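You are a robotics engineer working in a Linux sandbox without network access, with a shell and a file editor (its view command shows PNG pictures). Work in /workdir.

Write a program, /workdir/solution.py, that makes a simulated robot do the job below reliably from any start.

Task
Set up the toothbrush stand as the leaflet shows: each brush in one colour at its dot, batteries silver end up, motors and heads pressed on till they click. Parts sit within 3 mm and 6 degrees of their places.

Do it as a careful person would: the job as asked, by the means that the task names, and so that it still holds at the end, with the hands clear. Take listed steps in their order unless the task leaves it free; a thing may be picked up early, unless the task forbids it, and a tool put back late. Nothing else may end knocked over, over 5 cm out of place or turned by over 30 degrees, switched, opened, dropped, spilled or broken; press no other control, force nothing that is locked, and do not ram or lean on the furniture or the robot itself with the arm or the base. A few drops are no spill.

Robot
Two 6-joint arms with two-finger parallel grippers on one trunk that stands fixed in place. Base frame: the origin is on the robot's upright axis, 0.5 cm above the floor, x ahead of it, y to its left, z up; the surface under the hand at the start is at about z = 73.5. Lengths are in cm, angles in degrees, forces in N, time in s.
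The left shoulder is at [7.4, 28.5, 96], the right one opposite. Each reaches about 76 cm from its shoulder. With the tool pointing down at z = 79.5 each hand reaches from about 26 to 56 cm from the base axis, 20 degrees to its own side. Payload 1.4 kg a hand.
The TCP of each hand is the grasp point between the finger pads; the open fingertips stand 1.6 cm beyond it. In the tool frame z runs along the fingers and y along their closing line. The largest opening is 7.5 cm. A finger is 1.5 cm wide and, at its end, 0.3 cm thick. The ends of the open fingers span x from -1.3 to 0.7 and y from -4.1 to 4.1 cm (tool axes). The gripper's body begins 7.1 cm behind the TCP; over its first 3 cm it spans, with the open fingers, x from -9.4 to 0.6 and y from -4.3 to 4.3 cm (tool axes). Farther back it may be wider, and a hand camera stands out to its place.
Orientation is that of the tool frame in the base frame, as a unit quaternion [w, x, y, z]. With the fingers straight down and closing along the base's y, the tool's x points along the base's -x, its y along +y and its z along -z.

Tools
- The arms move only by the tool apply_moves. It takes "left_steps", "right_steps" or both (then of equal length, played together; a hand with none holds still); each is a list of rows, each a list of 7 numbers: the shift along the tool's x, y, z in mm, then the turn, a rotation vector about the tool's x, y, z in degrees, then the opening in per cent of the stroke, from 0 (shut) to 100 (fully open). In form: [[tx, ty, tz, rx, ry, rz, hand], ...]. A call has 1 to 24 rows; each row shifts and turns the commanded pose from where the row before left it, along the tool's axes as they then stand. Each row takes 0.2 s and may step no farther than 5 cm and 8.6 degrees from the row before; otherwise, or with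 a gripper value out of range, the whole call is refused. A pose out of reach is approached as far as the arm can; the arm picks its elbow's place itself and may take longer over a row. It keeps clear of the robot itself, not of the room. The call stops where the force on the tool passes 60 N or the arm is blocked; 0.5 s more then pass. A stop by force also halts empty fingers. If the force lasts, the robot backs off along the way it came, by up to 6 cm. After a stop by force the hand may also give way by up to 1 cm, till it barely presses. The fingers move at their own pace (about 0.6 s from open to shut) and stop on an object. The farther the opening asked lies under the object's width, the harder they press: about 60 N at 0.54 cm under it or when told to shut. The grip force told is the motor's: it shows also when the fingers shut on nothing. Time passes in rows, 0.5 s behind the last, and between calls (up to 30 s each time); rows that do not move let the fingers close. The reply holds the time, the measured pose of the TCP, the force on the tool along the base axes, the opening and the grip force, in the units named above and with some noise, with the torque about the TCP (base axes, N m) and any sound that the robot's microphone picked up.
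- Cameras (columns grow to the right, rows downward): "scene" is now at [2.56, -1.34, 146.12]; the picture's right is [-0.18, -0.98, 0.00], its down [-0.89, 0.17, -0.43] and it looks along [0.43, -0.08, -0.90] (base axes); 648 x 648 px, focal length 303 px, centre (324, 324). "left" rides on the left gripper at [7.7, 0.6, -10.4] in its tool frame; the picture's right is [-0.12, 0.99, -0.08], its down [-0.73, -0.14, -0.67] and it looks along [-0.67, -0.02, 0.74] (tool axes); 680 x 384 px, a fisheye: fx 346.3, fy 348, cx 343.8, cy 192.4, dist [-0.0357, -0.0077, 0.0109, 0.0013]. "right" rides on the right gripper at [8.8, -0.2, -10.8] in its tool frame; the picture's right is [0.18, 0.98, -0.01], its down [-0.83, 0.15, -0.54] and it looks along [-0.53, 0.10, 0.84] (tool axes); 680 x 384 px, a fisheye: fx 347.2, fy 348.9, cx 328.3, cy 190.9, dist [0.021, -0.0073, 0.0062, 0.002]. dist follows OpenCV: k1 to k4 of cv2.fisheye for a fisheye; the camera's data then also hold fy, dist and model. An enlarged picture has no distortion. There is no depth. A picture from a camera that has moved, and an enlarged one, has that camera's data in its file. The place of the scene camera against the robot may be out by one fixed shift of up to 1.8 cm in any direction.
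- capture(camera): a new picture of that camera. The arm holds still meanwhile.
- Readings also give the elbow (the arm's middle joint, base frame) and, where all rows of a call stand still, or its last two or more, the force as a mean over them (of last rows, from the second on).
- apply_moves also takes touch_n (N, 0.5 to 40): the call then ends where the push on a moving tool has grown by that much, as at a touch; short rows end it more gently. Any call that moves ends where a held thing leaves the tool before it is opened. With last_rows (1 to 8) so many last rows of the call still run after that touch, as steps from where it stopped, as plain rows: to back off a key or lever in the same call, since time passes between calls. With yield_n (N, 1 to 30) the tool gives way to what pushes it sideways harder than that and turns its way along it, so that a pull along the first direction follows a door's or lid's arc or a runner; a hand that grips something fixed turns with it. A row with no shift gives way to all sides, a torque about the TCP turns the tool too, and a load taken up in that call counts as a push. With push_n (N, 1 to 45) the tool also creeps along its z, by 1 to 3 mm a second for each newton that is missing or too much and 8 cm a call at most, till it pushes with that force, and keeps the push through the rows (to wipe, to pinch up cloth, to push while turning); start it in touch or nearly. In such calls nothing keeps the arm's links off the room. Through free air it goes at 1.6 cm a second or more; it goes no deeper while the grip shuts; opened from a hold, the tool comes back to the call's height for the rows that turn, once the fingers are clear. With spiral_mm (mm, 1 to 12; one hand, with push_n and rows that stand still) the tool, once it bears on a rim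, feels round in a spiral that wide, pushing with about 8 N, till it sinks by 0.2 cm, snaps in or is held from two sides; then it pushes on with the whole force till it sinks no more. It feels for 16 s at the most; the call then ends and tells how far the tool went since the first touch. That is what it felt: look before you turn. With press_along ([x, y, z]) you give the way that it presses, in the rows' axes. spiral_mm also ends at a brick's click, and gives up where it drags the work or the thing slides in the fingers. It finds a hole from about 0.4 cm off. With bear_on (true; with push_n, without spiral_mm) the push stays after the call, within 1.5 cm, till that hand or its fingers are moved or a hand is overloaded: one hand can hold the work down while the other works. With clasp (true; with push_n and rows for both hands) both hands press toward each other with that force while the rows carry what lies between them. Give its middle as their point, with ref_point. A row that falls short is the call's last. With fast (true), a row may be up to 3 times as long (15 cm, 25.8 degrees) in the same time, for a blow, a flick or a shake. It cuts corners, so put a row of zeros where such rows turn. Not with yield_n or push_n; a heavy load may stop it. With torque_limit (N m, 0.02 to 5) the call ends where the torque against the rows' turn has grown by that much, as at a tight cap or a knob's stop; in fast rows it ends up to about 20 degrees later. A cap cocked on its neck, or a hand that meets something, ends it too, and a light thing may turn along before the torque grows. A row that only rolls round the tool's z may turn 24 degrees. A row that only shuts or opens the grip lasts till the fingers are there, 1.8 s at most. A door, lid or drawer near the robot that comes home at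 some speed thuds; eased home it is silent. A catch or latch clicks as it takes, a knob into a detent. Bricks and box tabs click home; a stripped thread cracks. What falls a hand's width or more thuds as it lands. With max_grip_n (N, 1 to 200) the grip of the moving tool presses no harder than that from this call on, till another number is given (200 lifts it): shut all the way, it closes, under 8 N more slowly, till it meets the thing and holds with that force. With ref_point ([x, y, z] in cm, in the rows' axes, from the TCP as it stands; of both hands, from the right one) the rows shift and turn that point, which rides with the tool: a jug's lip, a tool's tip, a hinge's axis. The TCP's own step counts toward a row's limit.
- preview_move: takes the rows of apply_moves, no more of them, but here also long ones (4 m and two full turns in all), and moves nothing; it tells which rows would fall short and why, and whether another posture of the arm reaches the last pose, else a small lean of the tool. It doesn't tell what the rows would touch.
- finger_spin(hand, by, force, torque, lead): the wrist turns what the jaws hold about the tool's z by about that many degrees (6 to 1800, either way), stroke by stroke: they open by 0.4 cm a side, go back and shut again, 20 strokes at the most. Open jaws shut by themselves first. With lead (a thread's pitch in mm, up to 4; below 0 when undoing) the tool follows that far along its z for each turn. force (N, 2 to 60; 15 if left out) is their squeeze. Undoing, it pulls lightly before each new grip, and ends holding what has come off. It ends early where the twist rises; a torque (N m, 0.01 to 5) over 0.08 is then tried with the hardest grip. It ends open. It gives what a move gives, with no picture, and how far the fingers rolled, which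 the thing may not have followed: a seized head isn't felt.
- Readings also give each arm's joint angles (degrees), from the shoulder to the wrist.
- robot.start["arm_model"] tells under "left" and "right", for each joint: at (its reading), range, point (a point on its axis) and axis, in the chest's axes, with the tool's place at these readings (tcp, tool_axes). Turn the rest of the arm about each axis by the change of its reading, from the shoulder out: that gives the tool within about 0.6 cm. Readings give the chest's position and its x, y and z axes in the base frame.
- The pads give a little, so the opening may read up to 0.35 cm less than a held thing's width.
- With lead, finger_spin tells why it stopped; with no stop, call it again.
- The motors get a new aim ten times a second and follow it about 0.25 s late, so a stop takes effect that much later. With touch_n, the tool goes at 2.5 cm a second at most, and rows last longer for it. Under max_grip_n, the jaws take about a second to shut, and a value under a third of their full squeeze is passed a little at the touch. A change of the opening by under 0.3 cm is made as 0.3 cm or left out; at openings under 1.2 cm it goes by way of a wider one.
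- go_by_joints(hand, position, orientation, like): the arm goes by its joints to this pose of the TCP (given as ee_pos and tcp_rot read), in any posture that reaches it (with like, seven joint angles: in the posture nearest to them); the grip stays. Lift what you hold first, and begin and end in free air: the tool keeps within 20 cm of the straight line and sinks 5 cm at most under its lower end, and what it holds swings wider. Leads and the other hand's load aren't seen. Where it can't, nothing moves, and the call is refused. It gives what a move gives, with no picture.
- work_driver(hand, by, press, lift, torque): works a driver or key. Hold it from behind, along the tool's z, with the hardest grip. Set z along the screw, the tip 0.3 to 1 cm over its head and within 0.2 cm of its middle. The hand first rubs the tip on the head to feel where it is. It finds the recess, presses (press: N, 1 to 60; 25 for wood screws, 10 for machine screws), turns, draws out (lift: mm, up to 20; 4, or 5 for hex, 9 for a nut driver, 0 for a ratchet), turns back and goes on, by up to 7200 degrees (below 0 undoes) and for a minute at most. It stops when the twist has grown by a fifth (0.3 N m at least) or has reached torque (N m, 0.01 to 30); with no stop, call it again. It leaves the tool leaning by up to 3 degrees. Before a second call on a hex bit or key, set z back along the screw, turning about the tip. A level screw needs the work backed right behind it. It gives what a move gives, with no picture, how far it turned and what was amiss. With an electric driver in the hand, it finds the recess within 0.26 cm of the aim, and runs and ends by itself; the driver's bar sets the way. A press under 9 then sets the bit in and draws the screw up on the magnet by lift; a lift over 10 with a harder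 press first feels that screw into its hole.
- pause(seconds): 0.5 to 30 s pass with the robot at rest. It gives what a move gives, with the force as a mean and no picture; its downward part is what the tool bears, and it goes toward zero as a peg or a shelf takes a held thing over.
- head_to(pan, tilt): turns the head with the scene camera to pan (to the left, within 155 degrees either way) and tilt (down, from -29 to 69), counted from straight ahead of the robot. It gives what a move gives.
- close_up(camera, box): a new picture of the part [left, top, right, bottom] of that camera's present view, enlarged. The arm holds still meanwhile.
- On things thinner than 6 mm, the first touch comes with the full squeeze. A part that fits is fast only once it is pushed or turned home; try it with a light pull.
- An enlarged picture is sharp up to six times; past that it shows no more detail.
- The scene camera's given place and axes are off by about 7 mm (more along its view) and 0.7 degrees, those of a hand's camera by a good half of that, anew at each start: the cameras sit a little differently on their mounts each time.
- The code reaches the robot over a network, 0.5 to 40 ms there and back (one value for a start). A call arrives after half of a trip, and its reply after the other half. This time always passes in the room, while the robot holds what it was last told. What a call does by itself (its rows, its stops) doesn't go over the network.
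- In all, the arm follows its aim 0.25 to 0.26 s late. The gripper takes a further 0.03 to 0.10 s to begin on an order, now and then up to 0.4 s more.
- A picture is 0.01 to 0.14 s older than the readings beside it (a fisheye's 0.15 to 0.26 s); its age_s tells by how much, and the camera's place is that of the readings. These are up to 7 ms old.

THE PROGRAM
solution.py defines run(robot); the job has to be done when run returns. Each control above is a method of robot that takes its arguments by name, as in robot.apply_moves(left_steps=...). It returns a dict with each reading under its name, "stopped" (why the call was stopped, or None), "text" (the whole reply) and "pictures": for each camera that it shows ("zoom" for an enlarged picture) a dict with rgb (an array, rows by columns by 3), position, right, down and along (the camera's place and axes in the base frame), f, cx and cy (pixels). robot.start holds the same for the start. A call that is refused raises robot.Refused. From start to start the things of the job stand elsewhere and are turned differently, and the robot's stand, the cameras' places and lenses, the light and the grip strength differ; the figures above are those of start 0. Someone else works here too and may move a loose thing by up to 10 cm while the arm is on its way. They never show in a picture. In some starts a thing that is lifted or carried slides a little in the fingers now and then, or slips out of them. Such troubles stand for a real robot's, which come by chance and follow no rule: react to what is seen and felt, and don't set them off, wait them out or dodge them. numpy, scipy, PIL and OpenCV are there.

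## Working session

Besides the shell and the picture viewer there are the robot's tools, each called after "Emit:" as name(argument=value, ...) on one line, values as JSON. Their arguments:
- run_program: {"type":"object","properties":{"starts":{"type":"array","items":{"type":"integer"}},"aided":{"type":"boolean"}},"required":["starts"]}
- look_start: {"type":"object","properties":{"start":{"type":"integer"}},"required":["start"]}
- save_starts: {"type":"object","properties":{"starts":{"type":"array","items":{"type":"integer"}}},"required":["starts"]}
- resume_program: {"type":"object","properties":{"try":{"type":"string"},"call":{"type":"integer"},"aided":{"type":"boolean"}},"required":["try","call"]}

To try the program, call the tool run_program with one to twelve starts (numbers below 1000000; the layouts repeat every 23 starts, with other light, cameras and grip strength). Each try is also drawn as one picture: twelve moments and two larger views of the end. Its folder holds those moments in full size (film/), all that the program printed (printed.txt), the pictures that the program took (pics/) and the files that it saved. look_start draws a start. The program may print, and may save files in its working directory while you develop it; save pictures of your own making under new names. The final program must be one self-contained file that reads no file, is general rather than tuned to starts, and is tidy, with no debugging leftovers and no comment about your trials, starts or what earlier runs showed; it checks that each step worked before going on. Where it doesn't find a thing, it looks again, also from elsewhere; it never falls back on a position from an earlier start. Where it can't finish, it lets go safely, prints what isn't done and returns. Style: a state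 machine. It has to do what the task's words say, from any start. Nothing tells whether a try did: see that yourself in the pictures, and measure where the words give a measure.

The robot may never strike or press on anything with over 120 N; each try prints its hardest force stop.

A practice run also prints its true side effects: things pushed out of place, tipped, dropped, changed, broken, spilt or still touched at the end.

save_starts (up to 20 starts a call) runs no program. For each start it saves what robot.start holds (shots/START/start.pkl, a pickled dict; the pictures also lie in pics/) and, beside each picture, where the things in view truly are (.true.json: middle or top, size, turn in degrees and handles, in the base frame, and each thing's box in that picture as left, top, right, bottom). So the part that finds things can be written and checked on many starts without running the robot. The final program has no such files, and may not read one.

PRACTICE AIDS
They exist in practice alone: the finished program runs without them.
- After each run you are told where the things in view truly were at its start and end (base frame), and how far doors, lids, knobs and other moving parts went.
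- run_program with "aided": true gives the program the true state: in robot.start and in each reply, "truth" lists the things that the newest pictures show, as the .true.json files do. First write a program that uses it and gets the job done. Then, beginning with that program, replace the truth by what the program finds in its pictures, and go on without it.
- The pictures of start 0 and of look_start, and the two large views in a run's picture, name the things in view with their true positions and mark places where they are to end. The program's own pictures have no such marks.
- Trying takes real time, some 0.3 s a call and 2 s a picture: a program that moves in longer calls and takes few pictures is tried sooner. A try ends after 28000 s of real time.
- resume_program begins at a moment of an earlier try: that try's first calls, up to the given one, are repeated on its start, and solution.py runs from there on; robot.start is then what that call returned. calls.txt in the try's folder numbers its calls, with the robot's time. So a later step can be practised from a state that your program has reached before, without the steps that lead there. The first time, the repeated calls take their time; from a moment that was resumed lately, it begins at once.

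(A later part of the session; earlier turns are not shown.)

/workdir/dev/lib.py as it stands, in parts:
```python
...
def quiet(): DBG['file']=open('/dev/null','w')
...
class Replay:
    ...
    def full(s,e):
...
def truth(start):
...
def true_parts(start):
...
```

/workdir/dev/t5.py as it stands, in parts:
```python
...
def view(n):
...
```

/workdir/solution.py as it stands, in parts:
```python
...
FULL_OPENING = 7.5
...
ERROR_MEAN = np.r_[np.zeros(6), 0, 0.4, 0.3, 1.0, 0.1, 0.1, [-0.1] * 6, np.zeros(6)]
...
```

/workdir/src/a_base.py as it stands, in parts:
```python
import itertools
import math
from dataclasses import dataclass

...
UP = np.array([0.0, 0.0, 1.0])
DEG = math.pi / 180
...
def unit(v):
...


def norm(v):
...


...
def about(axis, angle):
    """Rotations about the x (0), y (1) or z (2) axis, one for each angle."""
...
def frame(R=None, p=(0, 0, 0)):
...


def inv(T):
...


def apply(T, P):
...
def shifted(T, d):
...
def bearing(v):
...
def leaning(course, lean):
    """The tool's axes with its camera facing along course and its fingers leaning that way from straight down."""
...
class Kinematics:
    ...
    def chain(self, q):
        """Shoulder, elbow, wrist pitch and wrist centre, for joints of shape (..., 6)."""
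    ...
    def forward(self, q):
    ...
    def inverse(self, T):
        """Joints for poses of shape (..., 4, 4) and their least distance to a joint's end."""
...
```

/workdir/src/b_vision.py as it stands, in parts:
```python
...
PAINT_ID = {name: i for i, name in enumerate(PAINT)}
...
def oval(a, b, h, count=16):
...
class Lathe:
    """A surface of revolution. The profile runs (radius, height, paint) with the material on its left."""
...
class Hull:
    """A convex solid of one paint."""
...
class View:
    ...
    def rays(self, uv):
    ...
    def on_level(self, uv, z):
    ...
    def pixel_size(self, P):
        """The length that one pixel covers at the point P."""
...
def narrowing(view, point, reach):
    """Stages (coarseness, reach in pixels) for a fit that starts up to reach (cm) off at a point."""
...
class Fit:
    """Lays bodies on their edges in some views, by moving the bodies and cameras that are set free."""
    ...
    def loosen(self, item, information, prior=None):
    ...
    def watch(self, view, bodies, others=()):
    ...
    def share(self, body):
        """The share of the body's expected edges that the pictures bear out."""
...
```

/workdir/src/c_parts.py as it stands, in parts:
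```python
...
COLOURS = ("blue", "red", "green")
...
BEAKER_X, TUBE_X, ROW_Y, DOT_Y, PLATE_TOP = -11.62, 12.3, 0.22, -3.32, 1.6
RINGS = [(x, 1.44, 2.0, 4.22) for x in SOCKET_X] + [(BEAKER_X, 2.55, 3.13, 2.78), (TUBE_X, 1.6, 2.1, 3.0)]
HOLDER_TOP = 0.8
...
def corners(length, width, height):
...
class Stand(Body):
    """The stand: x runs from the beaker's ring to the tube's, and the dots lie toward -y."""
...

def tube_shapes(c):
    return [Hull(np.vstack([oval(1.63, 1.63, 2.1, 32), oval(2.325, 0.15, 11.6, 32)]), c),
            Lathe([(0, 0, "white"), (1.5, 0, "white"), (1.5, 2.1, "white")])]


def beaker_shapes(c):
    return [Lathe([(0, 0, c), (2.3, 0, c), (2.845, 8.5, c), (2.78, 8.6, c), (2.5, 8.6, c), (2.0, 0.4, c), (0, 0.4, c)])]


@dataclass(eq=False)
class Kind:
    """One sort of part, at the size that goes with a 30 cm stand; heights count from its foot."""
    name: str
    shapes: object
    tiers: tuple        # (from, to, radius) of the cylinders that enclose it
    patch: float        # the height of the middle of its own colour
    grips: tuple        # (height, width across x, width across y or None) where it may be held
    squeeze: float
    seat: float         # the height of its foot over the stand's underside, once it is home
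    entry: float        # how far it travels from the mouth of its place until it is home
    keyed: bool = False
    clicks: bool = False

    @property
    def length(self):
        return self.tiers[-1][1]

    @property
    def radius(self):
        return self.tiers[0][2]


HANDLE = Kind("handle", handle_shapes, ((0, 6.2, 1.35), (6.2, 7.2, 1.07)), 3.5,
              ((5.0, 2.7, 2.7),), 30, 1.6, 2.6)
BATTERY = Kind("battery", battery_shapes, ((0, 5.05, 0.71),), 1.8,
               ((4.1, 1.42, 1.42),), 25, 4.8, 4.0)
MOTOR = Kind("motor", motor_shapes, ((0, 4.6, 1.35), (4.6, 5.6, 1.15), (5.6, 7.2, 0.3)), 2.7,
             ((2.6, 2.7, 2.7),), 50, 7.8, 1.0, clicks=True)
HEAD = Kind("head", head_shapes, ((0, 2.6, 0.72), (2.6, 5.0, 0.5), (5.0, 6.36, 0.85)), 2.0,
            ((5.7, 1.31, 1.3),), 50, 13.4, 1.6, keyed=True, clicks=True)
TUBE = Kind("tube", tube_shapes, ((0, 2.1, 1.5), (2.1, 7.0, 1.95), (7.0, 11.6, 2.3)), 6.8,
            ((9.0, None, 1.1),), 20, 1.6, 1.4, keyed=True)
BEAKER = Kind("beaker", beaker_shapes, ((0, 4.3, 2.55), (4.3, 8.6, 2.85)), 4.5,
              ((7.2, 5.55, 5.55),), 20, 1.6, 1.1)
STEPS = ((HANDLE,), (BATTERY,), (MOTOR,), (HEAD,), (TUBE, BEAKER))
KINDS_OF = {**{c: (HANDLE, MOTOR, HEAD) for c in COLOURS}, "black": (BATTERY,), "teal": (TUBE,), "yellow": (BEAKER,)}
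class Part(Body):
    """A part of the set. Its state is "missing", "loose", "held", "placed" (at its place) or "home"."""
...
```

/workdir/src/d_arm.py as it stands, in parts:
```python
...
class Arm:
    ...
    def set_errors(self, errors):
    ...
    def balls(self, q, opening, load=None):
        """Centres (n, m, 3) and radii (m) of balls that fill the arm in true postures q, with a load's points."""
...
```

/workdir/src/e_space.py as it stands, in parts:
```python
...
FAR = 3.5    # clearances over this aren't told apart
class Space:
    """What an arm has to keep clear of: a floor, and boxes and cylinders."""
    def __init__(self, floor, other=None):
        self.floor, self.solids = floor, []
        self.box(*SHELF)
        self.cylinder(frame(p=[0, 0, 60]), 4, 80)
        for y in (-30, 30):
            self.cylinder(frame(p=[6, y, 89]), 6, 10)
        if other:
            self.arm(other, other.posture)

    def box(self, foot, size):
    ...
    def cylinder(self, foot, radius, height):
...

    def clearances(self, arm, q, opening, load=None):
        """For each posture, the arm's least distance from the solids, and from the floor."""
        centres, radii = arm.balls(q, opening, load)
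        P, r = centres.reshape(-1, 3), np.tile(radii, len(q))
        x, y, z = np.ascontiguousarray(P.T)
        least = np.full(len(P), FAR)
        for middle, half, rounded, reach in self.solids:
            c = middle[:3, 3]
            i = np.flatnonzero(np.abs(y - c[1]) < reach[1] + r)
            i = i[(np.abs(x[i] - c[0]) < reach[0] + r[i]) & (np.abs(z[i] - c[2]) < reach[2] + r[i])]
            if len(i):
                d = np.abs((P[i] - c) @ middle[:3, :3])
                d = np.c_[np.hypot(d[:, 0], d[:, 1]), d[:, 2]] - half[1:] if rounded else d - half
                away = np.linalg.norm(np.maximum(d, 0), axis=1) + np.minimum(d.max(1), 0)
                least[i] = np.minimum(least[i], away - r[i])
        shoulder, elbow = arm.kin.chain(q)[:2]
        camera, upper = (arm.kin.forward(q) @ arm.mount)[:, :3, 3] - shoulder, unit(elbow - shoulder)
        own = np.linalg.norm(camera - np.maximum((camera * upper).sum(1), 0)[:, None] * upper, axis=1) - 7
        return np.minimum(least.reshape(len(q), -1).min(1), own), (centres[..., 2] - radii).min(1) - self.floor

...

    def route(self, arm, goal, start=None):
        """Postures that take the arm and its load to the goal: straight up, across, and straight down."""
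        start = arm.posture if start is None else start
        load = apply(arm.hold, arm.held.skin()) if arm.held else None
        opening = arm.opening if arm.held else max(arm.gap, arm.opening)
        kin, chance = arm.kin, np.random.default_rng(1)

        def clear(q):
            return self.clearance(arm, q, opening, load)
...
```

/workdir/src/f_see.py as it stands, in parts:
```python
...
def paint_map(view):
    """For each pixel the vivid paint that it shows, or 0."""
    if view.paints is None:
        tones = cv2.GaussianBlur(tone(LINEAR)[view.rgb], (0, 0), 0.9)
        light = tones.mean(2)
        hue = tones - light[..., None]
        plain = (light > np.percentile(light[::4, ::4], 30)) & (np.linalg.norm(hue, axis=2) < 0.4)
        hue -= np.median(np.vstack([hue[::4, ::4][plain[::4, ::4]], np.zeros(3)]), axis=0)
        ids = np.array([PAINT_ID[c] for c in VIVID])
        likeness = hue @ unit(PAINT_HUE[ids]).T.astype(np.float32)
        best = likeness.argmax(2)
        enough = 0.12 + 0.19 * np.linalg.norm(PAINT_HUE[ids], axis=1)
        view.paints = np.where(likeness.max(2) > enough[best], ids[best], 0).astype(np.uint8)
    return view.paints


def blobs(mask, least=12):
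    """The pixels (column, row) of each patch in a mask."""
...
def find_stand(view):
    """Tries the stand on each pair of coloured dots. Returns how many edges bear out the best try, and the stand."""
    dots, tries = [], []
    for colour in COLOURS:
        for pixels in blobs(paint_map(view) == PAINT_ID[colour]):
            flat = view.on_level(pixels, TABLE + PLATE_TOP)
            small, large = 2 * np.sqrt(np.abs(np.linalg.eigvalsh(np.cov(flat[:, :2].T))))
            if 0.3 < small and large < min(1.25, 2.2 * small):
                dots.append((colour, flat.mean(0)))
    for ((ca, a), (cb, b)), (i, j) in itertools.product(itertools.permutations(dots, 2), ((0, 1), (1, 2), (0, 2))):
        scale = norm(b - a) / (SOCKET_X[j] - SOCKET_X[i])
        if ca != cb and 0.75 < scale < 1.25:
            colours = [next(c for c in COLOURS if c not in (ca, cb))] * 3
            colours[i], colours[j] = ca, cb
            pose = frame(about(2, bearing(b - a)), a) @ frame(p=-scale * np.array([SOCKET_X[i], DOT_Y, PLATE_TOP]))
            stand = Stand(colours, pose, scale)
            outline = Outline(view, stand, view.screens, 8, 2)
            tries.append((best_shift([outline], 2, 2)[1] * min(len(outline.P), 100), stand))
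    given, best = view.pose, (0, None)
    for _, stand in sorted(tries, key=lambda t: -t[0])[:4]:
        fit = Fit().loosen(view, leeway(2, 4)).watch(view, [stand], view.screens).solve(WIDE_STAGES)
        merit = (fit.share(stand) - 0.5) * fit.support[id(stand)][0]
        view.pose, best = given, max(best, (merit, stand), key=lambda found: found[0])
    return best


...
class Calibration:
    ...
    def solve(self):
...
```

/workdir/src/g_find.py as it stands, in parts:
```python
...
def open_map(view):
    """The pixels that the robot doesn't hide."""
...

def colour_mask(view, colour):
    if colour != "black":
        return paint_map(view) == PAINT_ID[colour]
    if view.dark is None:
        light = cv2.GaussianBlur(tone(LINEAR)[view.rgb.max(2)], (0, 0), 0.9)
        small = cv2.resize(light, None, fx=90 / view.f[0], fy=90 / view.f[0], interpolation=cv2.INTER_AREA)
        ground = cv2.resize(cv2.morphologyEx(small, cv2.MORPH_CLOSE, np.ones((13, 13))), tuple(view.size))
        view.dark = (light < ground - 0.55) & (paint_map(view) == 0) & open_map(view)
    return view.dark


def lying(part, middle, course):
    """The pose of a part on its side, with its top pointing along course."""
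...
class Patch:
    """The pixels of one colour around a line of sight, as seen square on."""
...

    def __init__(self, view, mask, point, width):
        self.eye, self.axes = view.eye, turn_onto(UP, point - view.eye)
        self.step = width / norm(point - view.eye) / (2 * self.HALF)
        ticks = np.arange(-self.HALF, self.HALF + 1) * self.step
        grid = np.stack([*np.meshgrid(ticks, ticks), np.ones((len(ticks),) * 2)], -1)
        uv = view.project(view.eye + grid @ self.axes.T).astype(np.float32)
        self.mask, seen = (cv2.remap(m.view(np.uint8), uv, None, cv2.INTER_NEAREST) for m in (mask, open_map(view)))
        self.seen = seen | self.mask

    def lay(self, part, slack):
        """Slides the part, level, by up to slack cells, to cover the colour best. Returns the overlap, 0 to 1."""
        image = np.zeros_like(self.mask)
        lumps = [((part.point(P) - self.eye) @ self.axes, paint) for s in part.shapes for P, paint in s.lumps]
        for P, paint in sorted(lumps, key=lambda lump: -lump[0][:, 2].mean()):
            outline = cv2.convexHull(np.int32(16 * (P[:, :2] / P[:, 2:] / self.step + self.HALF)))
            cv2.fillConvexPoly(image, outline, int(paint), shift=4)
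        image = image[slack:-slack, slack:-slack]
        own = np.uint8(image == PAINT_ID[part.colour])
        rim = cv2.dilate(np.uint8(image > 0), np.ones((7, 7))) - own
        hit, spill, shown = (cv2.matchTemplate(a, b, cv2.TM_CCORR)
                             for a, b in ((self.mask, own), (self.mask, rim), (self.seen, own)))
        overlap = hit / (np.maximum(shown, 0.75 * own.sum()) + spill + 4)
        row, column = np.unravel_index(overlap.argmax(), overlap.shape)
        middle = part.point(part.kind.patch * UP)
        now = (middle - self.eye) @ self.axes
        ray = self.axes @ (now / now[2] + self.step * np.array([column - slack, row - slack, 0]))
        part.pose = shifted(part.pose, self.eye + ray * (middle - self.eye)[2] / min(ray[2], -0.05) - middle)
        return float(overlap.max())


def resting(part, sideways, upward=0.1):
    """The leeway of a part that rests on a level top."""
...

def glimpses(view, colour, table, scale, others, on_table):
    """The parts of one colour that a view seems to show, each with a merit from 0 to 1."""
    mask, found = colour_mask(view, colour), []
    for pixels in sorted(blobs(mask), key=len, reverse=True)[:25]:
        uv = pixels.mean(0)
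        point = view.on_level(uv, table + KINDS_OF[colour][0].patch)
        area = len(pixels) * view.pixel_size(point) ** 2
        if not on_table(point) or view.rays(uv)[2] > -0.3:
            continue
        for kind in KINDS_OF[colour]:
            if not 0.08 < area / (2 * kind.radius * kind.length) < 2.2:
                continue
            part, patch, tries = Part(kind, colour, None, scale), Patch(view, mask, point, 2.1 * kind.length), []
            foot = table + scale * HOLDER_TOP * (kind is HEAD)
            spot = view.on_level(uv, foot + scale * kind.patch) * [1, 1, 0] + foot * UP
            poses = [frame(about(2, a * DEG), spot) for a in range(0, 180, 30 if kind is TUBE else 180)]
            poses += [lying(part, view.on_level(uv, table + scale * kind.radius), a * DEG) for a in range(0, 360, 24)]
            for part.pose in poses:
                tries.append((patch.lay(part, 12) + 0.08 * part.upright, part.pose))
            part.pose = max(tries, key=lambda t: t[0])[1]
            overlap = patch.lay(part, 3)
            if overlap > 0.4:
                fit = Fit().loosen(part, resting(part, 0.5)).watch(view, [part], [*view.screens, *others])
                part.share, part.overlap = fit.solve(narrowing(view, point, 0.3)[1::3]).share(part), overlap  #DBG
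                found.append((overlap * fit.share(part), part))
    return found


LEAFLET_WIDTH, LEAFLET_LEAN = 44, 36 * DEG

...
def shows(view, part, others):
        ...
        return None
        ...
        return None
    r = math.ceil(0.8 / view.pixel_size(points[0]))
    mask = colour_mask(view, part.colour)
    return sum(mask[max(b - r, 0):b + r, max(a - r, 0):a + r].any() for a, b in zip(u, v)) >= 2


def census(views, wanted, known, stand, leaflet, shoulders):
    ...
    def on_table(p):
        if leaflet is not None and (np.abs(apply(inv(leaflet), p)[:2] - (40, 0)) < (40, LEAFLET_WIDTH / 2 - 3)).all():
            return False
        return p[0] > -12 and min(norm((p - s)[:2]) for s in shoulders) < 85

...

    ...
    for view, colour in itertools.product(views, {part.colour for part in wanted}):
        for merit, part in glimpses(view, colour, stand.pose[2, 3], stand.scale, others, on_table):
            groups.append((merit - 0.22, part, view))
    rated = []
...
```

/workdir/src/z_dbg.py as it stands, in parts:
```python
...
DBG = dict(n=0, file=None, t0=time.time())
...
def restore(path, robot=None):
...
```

View /workdir/dev/a.png

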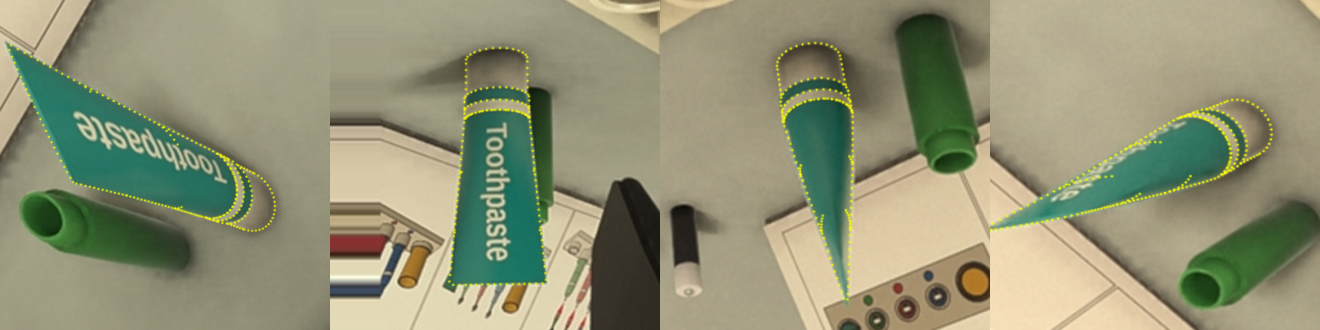

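```bash
cd /workdir
python3 - <<'E'
p='src/c_parts.py'; s=open(p).read()
a=s.index('def tube_shapes'); b=s.index('def beaker_shapes')
s=s[:a]+'''def tube_shapes(c):
    return [Hull(np.vstack([oval(1.6, 1.6, 3.25, 24), oval(1.66, 1.6, 3.8, 24), oval(2.33, 0.12, 11.6, 24)]), c),
            Lathe([(0, 0, "white"), (1.52, 0, "white"), (1.52, 2.09, c), (1.61, 2.09, c), (1.61, 2.73, "white"),
                   (1.61, 3.25, c), (1.5, 3.35, c)])]


'''+s[b:]
a=s.index('@dataclass(eq=False)'); b=s.index('STEPS = ')
s=s[:a]+'''@dataclass(eq=False)
class Kind:
    """One sort of part, at the size that goes with a 30 cm stand; heights count from its foot."""
    name: str
    shapes: object
    tiers: tuple        # (from, to, radius) of the cylinders that enclose it
    patch: float        # the height of the middle of its own colour
    grips: tuple        # where it may be held: (height, width, cost, bearings of the hand or None for any)
    squeeze: float
    seat: float         # the height of its foot over the stand's underside, once it is home
    entry: float        # how far it travels from the mouth of its place until it is home
    period: int = 0     # the turn after which it looks the same again, or 0 if it is round
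    clicks: bool = False

    @property
    def length(self):
        return self.tiers[-1][1]

    @property
    def radius(self):
        return self.tiers[0][2]


HANDLE = Kind("handle", handle_shapes, ((0, 6.2, 1.35), (6.2, 7.2, 1.07)), 3.5,
              ((5.0, 2.7, 0, None),), 30, 1.6, 2.6)
BATTERY = Kind("battery", battery_shapes, ((0, 5.05, 0.71),), 1.8,
               ((4.2, 1.42, 0, None),), 25, 4.8, 4.0)
MOTOR = Kind("motor", motor_shapes, ((0, 4.6, 1.35), (4.6, 5.6, 1.15), (5.6, 7.2, 0.3)), 2.7,
             ((2.6, 2.7, 0, None),), 60, 7.8, 1.0, clicks=True)
HEAD = Kind("head", head_shapes, ((0, 2.6, 0.72), (2.6, 5.0, 0.5), (5.0, 6.36, 0.85)), 2.0,
            ((5.7, 1.31, 0, (0, 180)), (5.7, 1.31, 0.5, (90, 270))), 60, 13.4, 1.6, period=360, clicks=True)
TUBE = Kind("tube", tube_shapes, ((0, 2.1, 1.5), (2.1, 7.0, 1.95), (7.0, 11.6, 2.3)), 6.8,
            ((10.0, 1.3, 0, (0, 180)), (7.5, 4.2, 2.5, (90, 270))), 25, 1.6, 1.4, period=180)
BEAKER = Kind("beaker", beaker_shapes, ((0, 4.3, 2.55), (4.3, 8.6, 2.85)), 4.5,
              ((7.6, 5.69, 0, None),), 25, 1.6, 1.2)
'''+s[b:]
open(p,'w').write(s)

p='src/f_see.py'; s=open(p).read()
s=s.replace('''    """For each pixel the vivid paint that it shows, or 0."""''','''    """For each pixel the vivid paint that it plainly shows, and the one that it may show; 0 stands for none."""''')
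s=s.replace('''        view.paints = np.where(likeness.max(2) > enough[best], ids[best], 0).astype(np.uint8)''','''        view.paints = np.uint8([np.where(likeness.max(2) > share * enough[best], ids[best], 0) for share in (1, 0.45)])''')
s=s.replace("blobs(paint_map(view) == PAINT_ID[colour])","blobs(paint_map(view)[0] == PAINT_ID[colour])")
open(p,'w').write(s)

p='src/g_find.py'; s=open(p).read()
s=s.replace('''def colour_mask(view, colour):
''','''def colour_masks(view, colour):
    """The pixels that plainly show a colour, and those that may."""
''').replace("view.dark = (light < ground - 0.55) & (paint_map(view) == 0) & open_map(view)","view.dark = np.array([light < ground - 0.6, light < ground - 0.42]) & (paint_map(view)[0] == 0) & open_map(view)")
s=s.replace("def __init__(self, view, mask, point, width):","def __init__(self, view, colour, point, width):")
s=s.replace('''        self.mask, seen = (cv2.remap(m.view(np.uint8), uv, None, cv2.INTER_NEAREST) for m in (mask, open_map(view)))
        self.seen = seen | self.mask
''','''        self.mask, faint, seen = (cv2.remap(m.view(np.uint8), uv, None, cv2.INTER_NEAREST)
                                  for m in (*colour_masks(view, colour), open_map(view)))
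        self.seen = seen | self.mask
        self.faint = cv2.morphologyEx(faint & self.seen, cv2.MORPH_CLOSE, np.ones((3, 3)))
''').replace("((self.mask, own), (self.mask, rim)","((self.faint, own), (self.mask, rim)")
a=s.index('def glimpses'); b=s.index('LEAFLET_WIDTH, L')
s=s[:a]+'''def glimpses(view, colour, stand, others, on_table):
    """The parts of one colour that a view seems to show, each with a merit from 0 to 1."""
    table, scale, found = stand.pose[2, 3], stand.scale, []
    for pixels in sorted(blobs(colour_masks(view, colour)[0]), key=len, reverse=True)[:25]:
        uv = pixels.mean(0)
        for kind in KINDS_OF[colour]:
            point = view.on_level(uv, table + kind.patch)
            size = len(pixels) * view.pixel_size(point) ** 2 / (2 * kind.radius * kind.length)
            if not (0.08 < size < 2.2 and view.rays(uv)[2] < -0.3 and on_table(point)):
                continue
            part, patch = Part(kind, colour, None, scale), Patch(view, colour, point, 2.1 * kind.length)
            foot = table + scale * HOLDER_TOP * (kind is HEAD)
            spot = view.on_level(uv, foot + scale * kind.patch) * [1, 1, 0] + foot * UP
            for poses in ([frame(about(2, a * DEG), spot) for a in range(0, 180, 20 if kind is TUBE else 180)],
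                          [lying(part, view.on_level(uv, table + scale * kind.radius), a * DEG) for a in range(0, 360, 24)]):
                part, tries = copy.copy(part), []
                for part.pose in poses:
                    tries.append((patch.lay(part, 12), part.pose))
                part.pose = max(tries, key=lambda t: t[0])[1]
                overlap = patch.lay(part, 3)
                if overlap > 0.5:
                    fit = Fit().loosen(part, resting(part, 0.5)).watch(view, [part], [*view.screens, *others])
                    found.append((overlap * fit.solve(narrowing(view, point, 0.55)[::2]).share(part), part))
                    part.share, part.overlap = fit.share(part), overlap  #DBG
    return found


'''+s[b:]
s=s.replace("mask = colour_mask(view, part.colour)","mask = colour_masks(view, part.colour)[1]").replace("glimpses(view, colour, stand.pose[2, 3], stand.scale, others, on_table)","glimpses(view, colour, stand, others, on_table)")
s=s.replace("groups.append((merit - 0.22, part, view))","groups.append((merit - (0.25 if part.upright or part.kind is MOTOR else 0.33), part, view))")
s=s.replace('''        if leaflet is not None and (np.abs(apply(inv(leaflet), p)[:2] - (40, 0)) < (40, LEAFLET_WIDTH / 2 - 3)).all():
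            return False
        return''','''        if leaflet is not None:
            eye, at = apply(inv(leaflet), [view.eye, p])
            before, behind = np.array([eye, at]) @ [1, 0, -math.tan(LEAFLET_LEAN)]
            crossing = eye + (at - eye) * before / (before - behind)
            if at[0] > 0 and before < 0 and abs(crossing[1]) < LEAFLET_WIDTH / 2:
                return False
        return''')
open(p,'w').write(s)
E
sed -i 's/^import itertools/import copy\nimport itertools/; s/^from dataclasses import dataclass/from dataclasses import dataclass\nfrom enum import Enum, auto/' src/a_base.py
git mv 2>/dev/null; mv src/h_job.py src/k_job.py
cat > src/h_plan.py <<'E'


# ---------------------------------------------------------------- planning

PINCHES = ((-0.4, 0.3, 0), (-0.3, 0.7, 0.15), (-0.1, 1.1, 0.5))    # tool x and z of a part's grip point, and a cost
HOVER = 5.0
REGRASP_COST = 3.5


class World:
    """All that is known to be on the table."""

    def __init__(self, stand):
        self.stand, self.leaflet, self.holder = stand, None, []
        self.parts = [Part(kind, colour) for colour, kinds in KINDS_OF.items() for kind in kinds
                      for _ in range(3 if kind is BATTERY else 1)]
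        self.marks = []     # points where the table has been seen to bear something

    @property
    def table(self):
        return self.stand.pose[2, 3]

    def standing(self, but=None):
        """The parts whose places are known, and that no hand holds."""
        return [p for p in self.parts if p.state not in ("missing", "held") and p is not but]

    def column(self, socket):
        """The parts that have been put on one socket, from the bottom up."""
        return sorted((p for p in self.parts if p.socket == socket and p.state in ("placed", "home")),
                      key=lambda p: p.kind.seat)

    def sockets_for(self, part):
        if part.kind is BATTERY:
            return [i for i in range(3) if [p.kind for p in self.column(i)] == [HANDLE]]
        if part.colour not in COLOURS:
            return [3 if part.kind is BEAKER else 4]
        socket = self.stand.colours.index(part.colour)
        below = [p for p in self.column(socket) if p.state == "home"]
        return [socket] if len(below) == (HANDLE, BATTERY, MOTOR, HEAD).index(part.kind) else []

    def home(self, part, socket):
        """The part's pose once it is home."""
        foot = self.stand.point([RINGS[socket][0], ROW_Y, part.kind.seat])
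        for below in self.column(socket):
            if below.kind is not BATTERY and below is not part:
                foot = below.point((part.kind.seat - below.kind.seat) * UP)
        return frame(self.stand.pose[:3, :3], foot)

    def space(self, other=None, but=None):
        stand, space = self.stand, Space(self.table, other)
        space.box(stand.pose, stand.scale * np.array([30, 9.5, PLATE_TOP]))
        for x, _, outer, top in RINGS:
            space.cylinder(frame(p=stand.point([x, ROW_Y, 0])), stand.scale * outer, stand.scale * top)
        for part in self.standing(but):
            space.part(part)
        for spot in self.holder:
            space.cylinder(frame(p=[*spot[:2], self.table]), 4, 2.2)
        if self.leaflet is not None:
            space.box(self.leaflet @ frame(about(1, LEAFLET_LEAN)) @ frame(p=[8, 0, 0]), (16, LEAFLET_WIDTH + 3, 37))
        low, high = np.min([*self.marks, (0, -38)], 0)[1] - 6, np.max([*self.marks, (0, 38)], 0)[1] + 6
        space.sides = low, high
        return space

    def spots(self, part):
        """Places on the table with room to set the part down, spread over the middle."""
        grid = np.array(list(itertools.product(range(24, 62, 2), range(-42, 43, 2))), float)
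        inside = (np.c_[grid, np.ones(len(grid))] @ ConvexHull(self.marks).equations.T).max(1) < -1
        points = np.c_[grid, np.full(len(grid), self.table + 1)]
        room = self.space(but=part).distances(points, np.full(len(grid), 7.0)) + 7
        for spot in self.holder:
            room = np.minimum(room, np.linalg.norm(grid - spot[:2], axis=1) - 9)
        chosen = []
        for i in np.argsort(np.abs(grid[:, 1]) / 12 - room):
            if inside[i] and room[i] > 3 + part.kind.radius and all(norm(grid[i] - c) > 7 for c in chosen):
                chosen.append(grid[i])
        return [np.r_[c, self.table] for c in chosen[:20]]


@dataclass
class Grasps:
    """Ways to hold a part. Those of one group are the same hold, since the part looks the same from them."""
    tool: np.ndarray    # the tool's poses in the part's axes
    pinch: np.ndarray   # the grip points in the tool's axes
    width: np.ndarray
    cost: np.ndarray
    group: np.ndarray

    @classmethod
    def every(cls, part):
        kind, rows, groups = part.kind, [], {}
        for (height, width, cost, spins), (x, z, price), angle in itertools.product(kind.grips, PINCHES, range(-70, 121, 5)):
            centre = part.scale * np.array([0, -0.35 if kind is HEAD and 0 in spins else 0, height])
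            for spin in spins or range(0, 360, 15):
                tool = frame(leaning(spin * DEG, angle * DEG), centre) @ frame(p=[-x, 0, -z])
                group = groups.setdefault((height, z, angle, spin % kind.period if kind.period else 0), len(groups))
                rows.append((tool, (x, 0, z), part.scale * width, cost + price + abs(angle - 8) / 30, group))
        return cls(*map(np.array, zip(*rows)))

    @classmethod
    def like(cls, part, hold, pinch, width):
        turns = frame(about(2, np.arange(0, 360, part.kind.period or 5) * DEG))
        n = len(turns)
        return cls(turns @ inv(hold), np.tile(pinch, (n, 1)), np.full(n, width), np.zeros(n), np.zeros(n, int))

    def rate(self, arm, space, pose, lift):
        """What it costs an arm to hold the part at a pose, and to rise from there, for each grasp."""
        T = pose @ self.tool
        q, room = arm.kin.inverse(T)
        room = np.minimum(room, arm.kin.inverse(shifted(T, lift * UP))[1] + 2 * DEG)
        ok = np.flatnonzero((room > 3 * DEG) & (np.abs(T[:, 2, 1]) < 0.2) & (np.abs(q[:, 0]) < 125 * DEG) & (T[:, 2, 2] < 0.1))
        costs = np.full(len(T), np.inf)
        for width in np.unique(self.width[ok]):
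            i = ok[self.width[ok] == width]
            solids, floor, beyond = space.clearances(arm, q[i], min(width + 1.0, FULL_OPENING))
            cost = (0.5 / np.maximum(solids, 0.05) + 0.12 / np.maximum(floor, 0.02) + (7 * DEG / room[i]) ** 2
                    + 0.4 * np.maximum(beyond, 0) + 0.6 * q[i, 4] ** 2 + 0.08 * q[i, 5] ** 2)
            costs[i] = np.where((solids > 0.1) & (floor > 0.08), cost, np.inf)
        return costs

    def best(self, costs):
        """For each grasp the least cost in its group."""
        least = np.full(self.group.max() + 1, np.inf)
        np.minimum.at(least, self.group, costs)
        return least[self.group]


@dataclass
class Transfer:
    """One arm takes a part and sets it down: at its place on the stand if socket is given, else on the table."""
    cost: float
    part: Part
    arm: Arm
    grasp: np.ndarray       # the tool in the part's axes, when it takes the part
    pinch: np.ndarray
    width: float
    goal: np.ndarray        # the part's pose when it is set down
    socket: object


def plan_transfer(world, part, arms, last=None):
    """The next leg of the cheapest way to bring the part home, or None. A leg that is under way is given as last."""
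    every = Grasps.every(part)
    space = world.space(but=part)
    if part.state == "held":
        first = Grasps.like(part, last.arm.hold, last.pinch, last.width)
        takes = {last.arm: first.cost}
    else:
        first = every
        takes = {arm: first.rate(arm, space, part.pose, HOVER) + first.cost for arm in arms}
        if last:
            moved = np.linalg.norm((part.pose @ first.tool - last.arm.pose)[:, :3, :3], axis=(1, 2))
            takes[last.arm] -= 0.8 * np.exp(-(moved / 0.3) ** 2)

    def leg(pose, socket, lift, then):
        best = None
        for arm, take in takes.items():
            if np.isfinite(take.min() + then):
                put = first.rate(arm, space, pose, lift)
                costs = take + (put if part.state == "placed" else first.best(put)) + then
                i = costs.argmin()
                j = i if part.state == "placed" else np.where(first.group == first.group[i], put, np.inf).argmin()
                if costs[i] < (best.cost if best else np.inf):
                    goal = pose @ first.tool[j] @ inv(first.tool[i])
                    best = Transfer(costs[i], part, arm, first.tool[i], first.pinch[i], first.width[i], goal, socket)
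        return [best] if best else []

    sockets = [part.socket] if part.state == "placed" else world.sockets_for(part)
    homes = {s: shifted(world.home(part, s), part.scale * part.kind.drop * UP) for s in sockets}
    lift = part.kind.entry - part.kind.drop + 2.5
    options = [t for socket, pose in homes.items() for t in leg(pose, socket, lift, 0)]
    if homes and part.state != "placed" and min([t.cost for t in options] + [np.inf]) > REGRASP_COST + 2.5:
        puts = {arm: every.cost + every.best(np.min([every.rate(arm, space, pose, lift) for pose in homes.values()], 0))
                for arm in arms}
        for spot in world.spots(part):
            poses = [frame(about(2, a * DEG), spot) for a in range(0, part.kind.period or 1, 45)]
            if not part.upright:
                poses += [lying(part, spot + part.scale * part.kind.radius * UP, a * DEG) for a in range(0, 360, 30)]
            for pose in poses:
                then = min((every.rate(arm, space, pose, HOVER) + puts[arm]).min() for arm in arms)
                if then + REGRASP_COST < min([t.cost for t in options] + [np.inf]):
                    options += leg(pose, None, HOVER, then + REGRASP_COST)
    return min(options, key=lambda t: t.cost, default=None)
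E
python3 - <<'E'
p='/workdir/src/e_space.py'; s=open(p).read()
a=s.index('    def clearances'); b=s.index('    def route')
s=s[:a]+'''    def distances(self, P, r):
        """How far balls, with centres P and radii r, are from the solids."""
        x, y, z = np.ascontiguousarray(P.T)
        least = np.full(len(P), FAR)
        for middle, half, rounded, reach in self.solids:
            c = middle[:3, 3]
            i = np.flatnonzero(np.abs(y - c[1]) < reach[1] + r)
            i = i[(np.abs(x[i] - c[0]) < reach[0] + r[i]) & (np.abs(z[i] - c[2]) < reach[2] + r[i])]
            if len(i):
                d = np.abs((P[i] - c) @ middle[:3, :3])
                d = np.c_[np.hypot(d[:, 0], d[:, 1]), d[:, 2]] - half[1:] if rounded else d - half
                away = np.linalg.norm(np.maximum(d, 0), axis=1) + np.minimum(d.max(1), 0)
                least[i] = np.minimum(least[i], away - r[i])
        return least

    def clearances(self, arm, q, opening, load=None):
        """For each posture, the arm's least distance from the solids and from the floor, and how far it
        sticks out past the sides of the space that is known to be free of walls."""
        centres, radii = arm.balls(q, opening, load)
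        least = self.distances(centres.reshape(-1, 3), np.tile(radii, len(q))).reshape(len(q), -1).min(1)
        shoulder, elbow = arm.kin.chain(q)[:2]
        camera, upper = (arm.kin.forward(q) @ arm.mount)[:, :3, 3] - shoulder, unit(elbow - shoulder)
        own = np.linalg.norm(camera - np.maximum((camera * upper).sum(1), 0)[:, None] * upper, axis=1) - 7
        beyond = (np.maximum(self.sides[0] - centres[..., 1], centres[..., 1] - self.sides[1]) + radii).max(1)
        return np.minimum(least, own), (centres[..., 2] - radii).min(1) - self.floor, beyond

    def clearance(self, arm, q, opening, load=None):
        return np.minimum(*self.clearances(arm, q, opening, load)[:2])

'''+s[b:]
s=s.replace("self.floor, self.solids = floor, []","self.floor, self.solids, self.sides = floor, [], (-50, 50)")
open(p,'w').write(s)
p='/workdir/src/c_parts.py'; s=open(p).read()
s=s.replace("    clicks: bool = False\n","    drop: float = 0.0   # how far short of home the fingers have to let it go\n    clicks: bool = False\n").replace("25, 4.8, 4.0)","25, 4.8, 4.0, drop=1.5)")
open(p,'w').write(s)
E
cat > dev/t27.py <<'E'
exec(open('/workdir/dev/lib.py').read())
quiet(); base=restore('/workdir/dev/j0/job.pkl'); arms=base.arms
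for a in arms: a.set_errors(ERROR_MEAN)
def world_of(s):
    t=truth(s)['toothbrush stand']; k=t['size'][0]/30
    w=World(Stand(list(COLOURS),frame(about(2,t['yaw']*DEG),[*t['centre'][:2],t['foot_top_z'][0]]),k))
    if os.path.exists('/workdir/dev/j%d/job.pkl'%s): w.leaflet=restore('/workdir/dev/j%d/job.pkl'%s).leaflet
    for kind,c,m,yaw,tilt in true_parts(s):
        p=next(p for p in w.parts if p.kind is kind and p.colour==c and p.state=='missing'); p.scale=k; p.state='loose'
        R=about(2,yaw*DEG)@(about(1,90*DEG) if tilt>45 else np.eye(3)); p.pose=frame(R,m-k*kind.length/2*R[:,2]); w.marks.append(m[:2])
        if kind is HEAD: w.holder.append(m)
    w.marks+=list(w.stand.point(corners(30,9.5,0))[:,:2])
    return w
if __name__=='__main__':
  for s in map(int,sys.argv[1:]):
    w=world_of(s); out=[]; t0=time.time()
    for step in STEPS:
        for _ in range(8):
            todo=[p for p in w.parts if p.kind in step and p.state in('loose','placed')]
            if not todo: break
            T=[t for t in(plan_transfer(w,p,arms) for p in todo) if t]
            if not T:
                out.append('NONE:%s%s'%(todo[0],todo[0].middle[:2].round())); p=todo[0]; sk=(w.sockets_for(p) or [0])[0]; p.pose=w.home(p,sk); p.socket=sk; p.state='home'; continue
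            t=min(T,key=lambda t:t.cost); p=t.part; g=math.acos(-t.grasp[2,2])/DEG*np.sign(-t.grasp[2,0]+1e-9)
            if t.cost>3 or t.socket is None: out.append('%s%s%.0f/%.0f%s'%(p.kind.name[:2],t.arm.side[0].upper(),g,t.cost,'' if t.socket is not None else '>' if t.goal[2,2]>.9 else '>_'))
            p.pose=t.goal
            if t.socket is not None: p.pose=w.home(p,t.socket); p.socket=t.socket; p.state='placed' if p.kind.clicks and abs(g-8)>25 and p.state=='loose' else 'home'
    print(s,'%.0fs'%(time.time()-t0),*out)
E
(python3 dev/t27.py 0 1 2 3 4 5 6 7 8 9 10 11 > /tmp/a.txt 2>&1 &  python3 dev/t27.py 12 13 14 15 16 17 18 19 20 21 22 > /tmp/b.txt 2>&1; wait); cat /tmp/a.txt /tmp/b.txt
```

```text
0 5s moR-40/4 moL-40/4 moL-40/4
1 4s moL80/4 moL65/3 moL-40/4 beR55/3
2 26s moL75/5 moL80/6 moL80/7 heR30/3 tuR10/6>
3 20s moL55/3 moL85/6 moL85/8 heR65/6 heR35/8> heR40/9>
4 28s moL65/4 moL-60/6 moL95/11>_ moL55/4
5 5s moL65/4 moL65/4 moL55/4 heR50/3 tuR65/7
6 4s moL-40/4 moL55/3 moL-40/5 heR35/4
7 21s moL65/4 moL-65/7 NONE:red motor[20. 32.]
8 4s moL-40/4 moL-40/4 moL75/4 beR55/4
9 23s moL55/4 moL75/5 moL-70/11>_ moR55/3
10 4s moL55/3 moL70/5
11 20s moL-45/4 NONE:blue motor[66.  5.] NONE:red motor[66. 12.]
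12 20s NONE:blue handle[69. 45.] moL-50/5 moL80/6 tuL20/5>
13 21s moL70/4 moL-50/5 moL85/6 NONE:tube[69. 35.]
14 4s moL60/3 moL-40/4 heR60/4 tuL5/4
15 10s moL-40/4 moL110/12>_ moR55/3 NONE:blue motor[58. 22.] NONE:blue head[ 57. -34.]
16 33s moL55/3 moL105/11>_ moL55/3 moL120/13>_ moL55/3
17 14s moL-40/8> NONE:blue motor[66.  0.] NONE:red motor[59.  0.]
18 20s moR-40/4 moL-45/7 moL-40/8>
19 4s moL55/3 moL75/5
20 24s moL-40/4 moL75/4 moL110/12>_ moL55/3
21 15s moL-40/4 moL-40/4 moL105/12>_ moL55/3
22 22s moL65/4 moL55/4 moL75/7 tuL65/8>
```

```bash
cd /workdir && python3 - <<'E'
p='src/h_plan.py'; s=open(p).read()
s=s.replace("range(-70, 121, 5)","range(-135, 136, 5)").replace("(np.abs(T[:, 2, 1]) < 0.2)","(np.abs(T[:, 2, 1]) < 0.4)").replace("range(0, 360, 15):\n                tool","range(0, 360, 10):\n                tool")
s=s.replace('''            for spin in spins or range(0, 360, 10):
                tool = frame(leaning(spin * DEG, angle * DEG), centre) @ frame(p=[-x, 0, -z])
''','''            spins = np.array(spins or range(0, 360, 10))
            for spin, tool in zip(spins, frame(leaning(spins * DEG, angle * DEG), centre) @ frame(p=[-x, 0, -z])):
''')
open(p,'w').write(s)
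E
cat > dev/t28.py <<'E'
__name__='x'
exec(open('/workdir/dev/t27.py').read())
for s,name in((7,'red motor'),(11,'blue motor'),(11,'red motor'),(12,'blue handle'),(13,'tube'),(15,'blue motor'),(15,'blue head'),(17,'blue motor'),(17,'red motor')):
    w=world_of(s); p=next(p for p in w.parts if str(p)==name); G=Grasps.every(p); print(s,name,p.middle,bearing(p.axis if not p.upright else p.pose[:,0])/DEG)
    for a in arms:
      for d in(0,-15,15,-30,30):
        pose=frame(about(2,d*DEG),p.middle)@frame(p=-p.middle)@p.pose
        T=pose@G.tool; q,room=a.kin.inverse(T); r2=a.kin.inverse(shifted(T,HOVER*UP))[1]
        ok=(room>3*DEG)&(abs(T[:,2,1])<.4)&(T[:,2,2]<.1)&(r2>DEG)
        if not ok.any(): continue
        so,fl,be=w.space(but=p).clearances(a,q[ok],G.width[0]+1); c=G.rate(a,w.space(but=p),pose,HOVER)
        print('   ',a.side,d,'reach',ok.sum(),'floor',(fl>.08).sum(),'both',((fl>.08)&(so>.1)).sum(),'best solid %.2f'%np.r_[so[fl>.08],-9].max(),'cost %.1f'%c.min())
E
python3 dev/t28.py
```

```text
7 red motor [19.6 32.4 75.9] -145.0
    left 0 reach 378 floor 56 both 11 best solid 3.50 cost 0.5
    left -15 reach 324 floor 54 both 11 best solid 3.25 cost 0.5
    left 15 reach 448 floor 70 both 13 best solid 2.89 cost 0.6
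    left -30 reach 229 floor 54 both 11 best solid 2.63 cost 0.5
    left 30 reach 502 floor 95 both 18 best solid 2.85 cost 0.6
    right 0 reach 153 floor 4 both 0 best solid -2.54 cost inf
    right -15 reach 117 floor 1 both 0 best solid -5.19 cost inf
    right 15 reach 165 floor 7 both 0 best solid -1.78 cost inf
    right -30 reach 10 floor 0 both 0 best solid -9.00 cost inf
    right 30 reach 177 floor 10 both 0 best solid -1.17 cost inf
11 blue motor [65.8  5.2 76. ] -55.0
    left 0 reach 24 floor 4 both 4 best solid 2.41 cost 1.0
    left -15 reach 18 floor 2 both 2 best solid 2.18 cost 1.9
    left 15 reach 33 floor 7 both 7 best solid 2.63 cost 0.7
    left -30 reach 31 floor 0 both 0 best solid -9.00 cost inf
    left 30 reach 38 floor 8 both 8 best solid 2.03 cost 0.9
11 red motor [66.2 12.5 76. ] -47.0
    left 0 reach 39 floor 8 both 1 best solid 0.44 cost 2.5
    left -15 reach 30 floor 4 both 4 best solid 1.53 cost 1.3
    left 15 reach 48 floor 10 both 10 best solid 2.09 cost 0.8
    left -30 reach 64 floor 5 both 5 best solid 3.50 cost 2.1
    left 30 reach 45 floor 9 both 9 best solid 2.03 cost 0.8
12 blue handle [68.9 45.2 76.6] 147.0
    left 0 reach 373 floor 142 both 0 best solid -2.42 cost inf
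    left -15 reach 378 floor 145 both 0 best solid -2.32 cost inf
    left 15 reach 378 floor 145 both 0 best solid -2.32 cost inf
    left -30 reach 373 floor 142 both 0 best solid -2.42 cost inf
    left 30 reach 373 floor 142 both 0 best solid -2.42 cost inf
13 tube [69.4 35.3 78.8] -68.0
    left 0 reach 36 floor 23 both 17 best solid 1.43 cost inf
    left -15 reach 36 floor 23 both 23 best solid 1.92 cost 1.0
    left 15 reach 51 floor 32 both 24 best solid 1.81 cost 1.7
    left -30 reach 36 floor 23 both 23 best solid 2.32 cost 0.7
    left 30 reach 57 floor 38 both 18 best solid 2.46 cost 0.7
15 blue motor [58.1 21.8 74.3] -162.0
    left 0 reach 215 floor 34 both 30 best solid 3.50 cost 0.5
    left -15 reach 210 floor 34 both 28 best solid 3.50 cost 0.4
    left 15 reach 225 floor 35 both 27 best solid 3.50 cost 0.6
    left -30 reach 203 floor 32 both 32 best solid 3.50 cost 0.4
    left 30 reach 315 floor 53 both 45 best solid 3.50 cost 0.7
    right 0 reach 6 floor 0 both 0 best solid -9.00 cost inf
    right 15 reach 54 floor 0 both 0 best solid -9.00 cost inf
    right 30 reach 76 floor 0 both 0 best solid -9.00 cost inf
15 blue head [ 57.1 -34.   76.7] -90.0
    right 0 reach 116 floor 107 both 97 best solid 2.94 cost 0.3
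    right -15 reach 136 floor 126 both 126 best solid 2.54 cost 0.4
    right 15 reach 156 floor 123 both 99 best solid 3.28 cost 0.3
    right -30 reach 151 floor 121 both 121 best solid 2.28 cost 0.4
    right 30 reach 108 floor 81 both 73 best solid 2.89 cost 0.4
17 blue motor [65.8  0.4 75. ] -81.0
    left 0 reach 6 floor 0 both 0 best solid -9.00 cost inf
    left 15 reach 12 floor 1 both 1 best solid 1.67 cost 1.5
    left 30 reach 18 floor 4 both 3 best solid 0.56 cost 1.8
    right -15 reach 30 floor 0 both 0 best solid -9.00 cost inf
    right -30 reach 118 floor 1 both 0 best solid -0.07 cost inf
17 red motor [59.3  0.4 75. ] -73.0
    left 0 reach 48 floor 12 both 11 best solid 2.42 cost 1.0
    left -15 reach 86 floor 13 both 3 best solid 2.24 cost 1.4
    left 15 reach 57 floor 16 both 14 best solid 3.25 cost 0.8
    left -30 reach 60 floor 6 both 1 best solid 2.65 cost 2.4
    left 30 reach 63 floor 17 both 13 best solid 3.16 cost 0.8
    right 0 reach 58 floor 4 both 4 best solid 3.17 cost 1.6
    right -15 reach 188 floor 9 both 5 best solid 2.92 cost 2.0
    right 15 reach 30 floor 6 both 5 best solid 3.41 cost 2.5
    right -30 reach 171 floor 8 both 0 best solid -1.65 cost inf
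    right 30 reach 60 floor 6 both 6 best solid 3.13 cost 1.6
```

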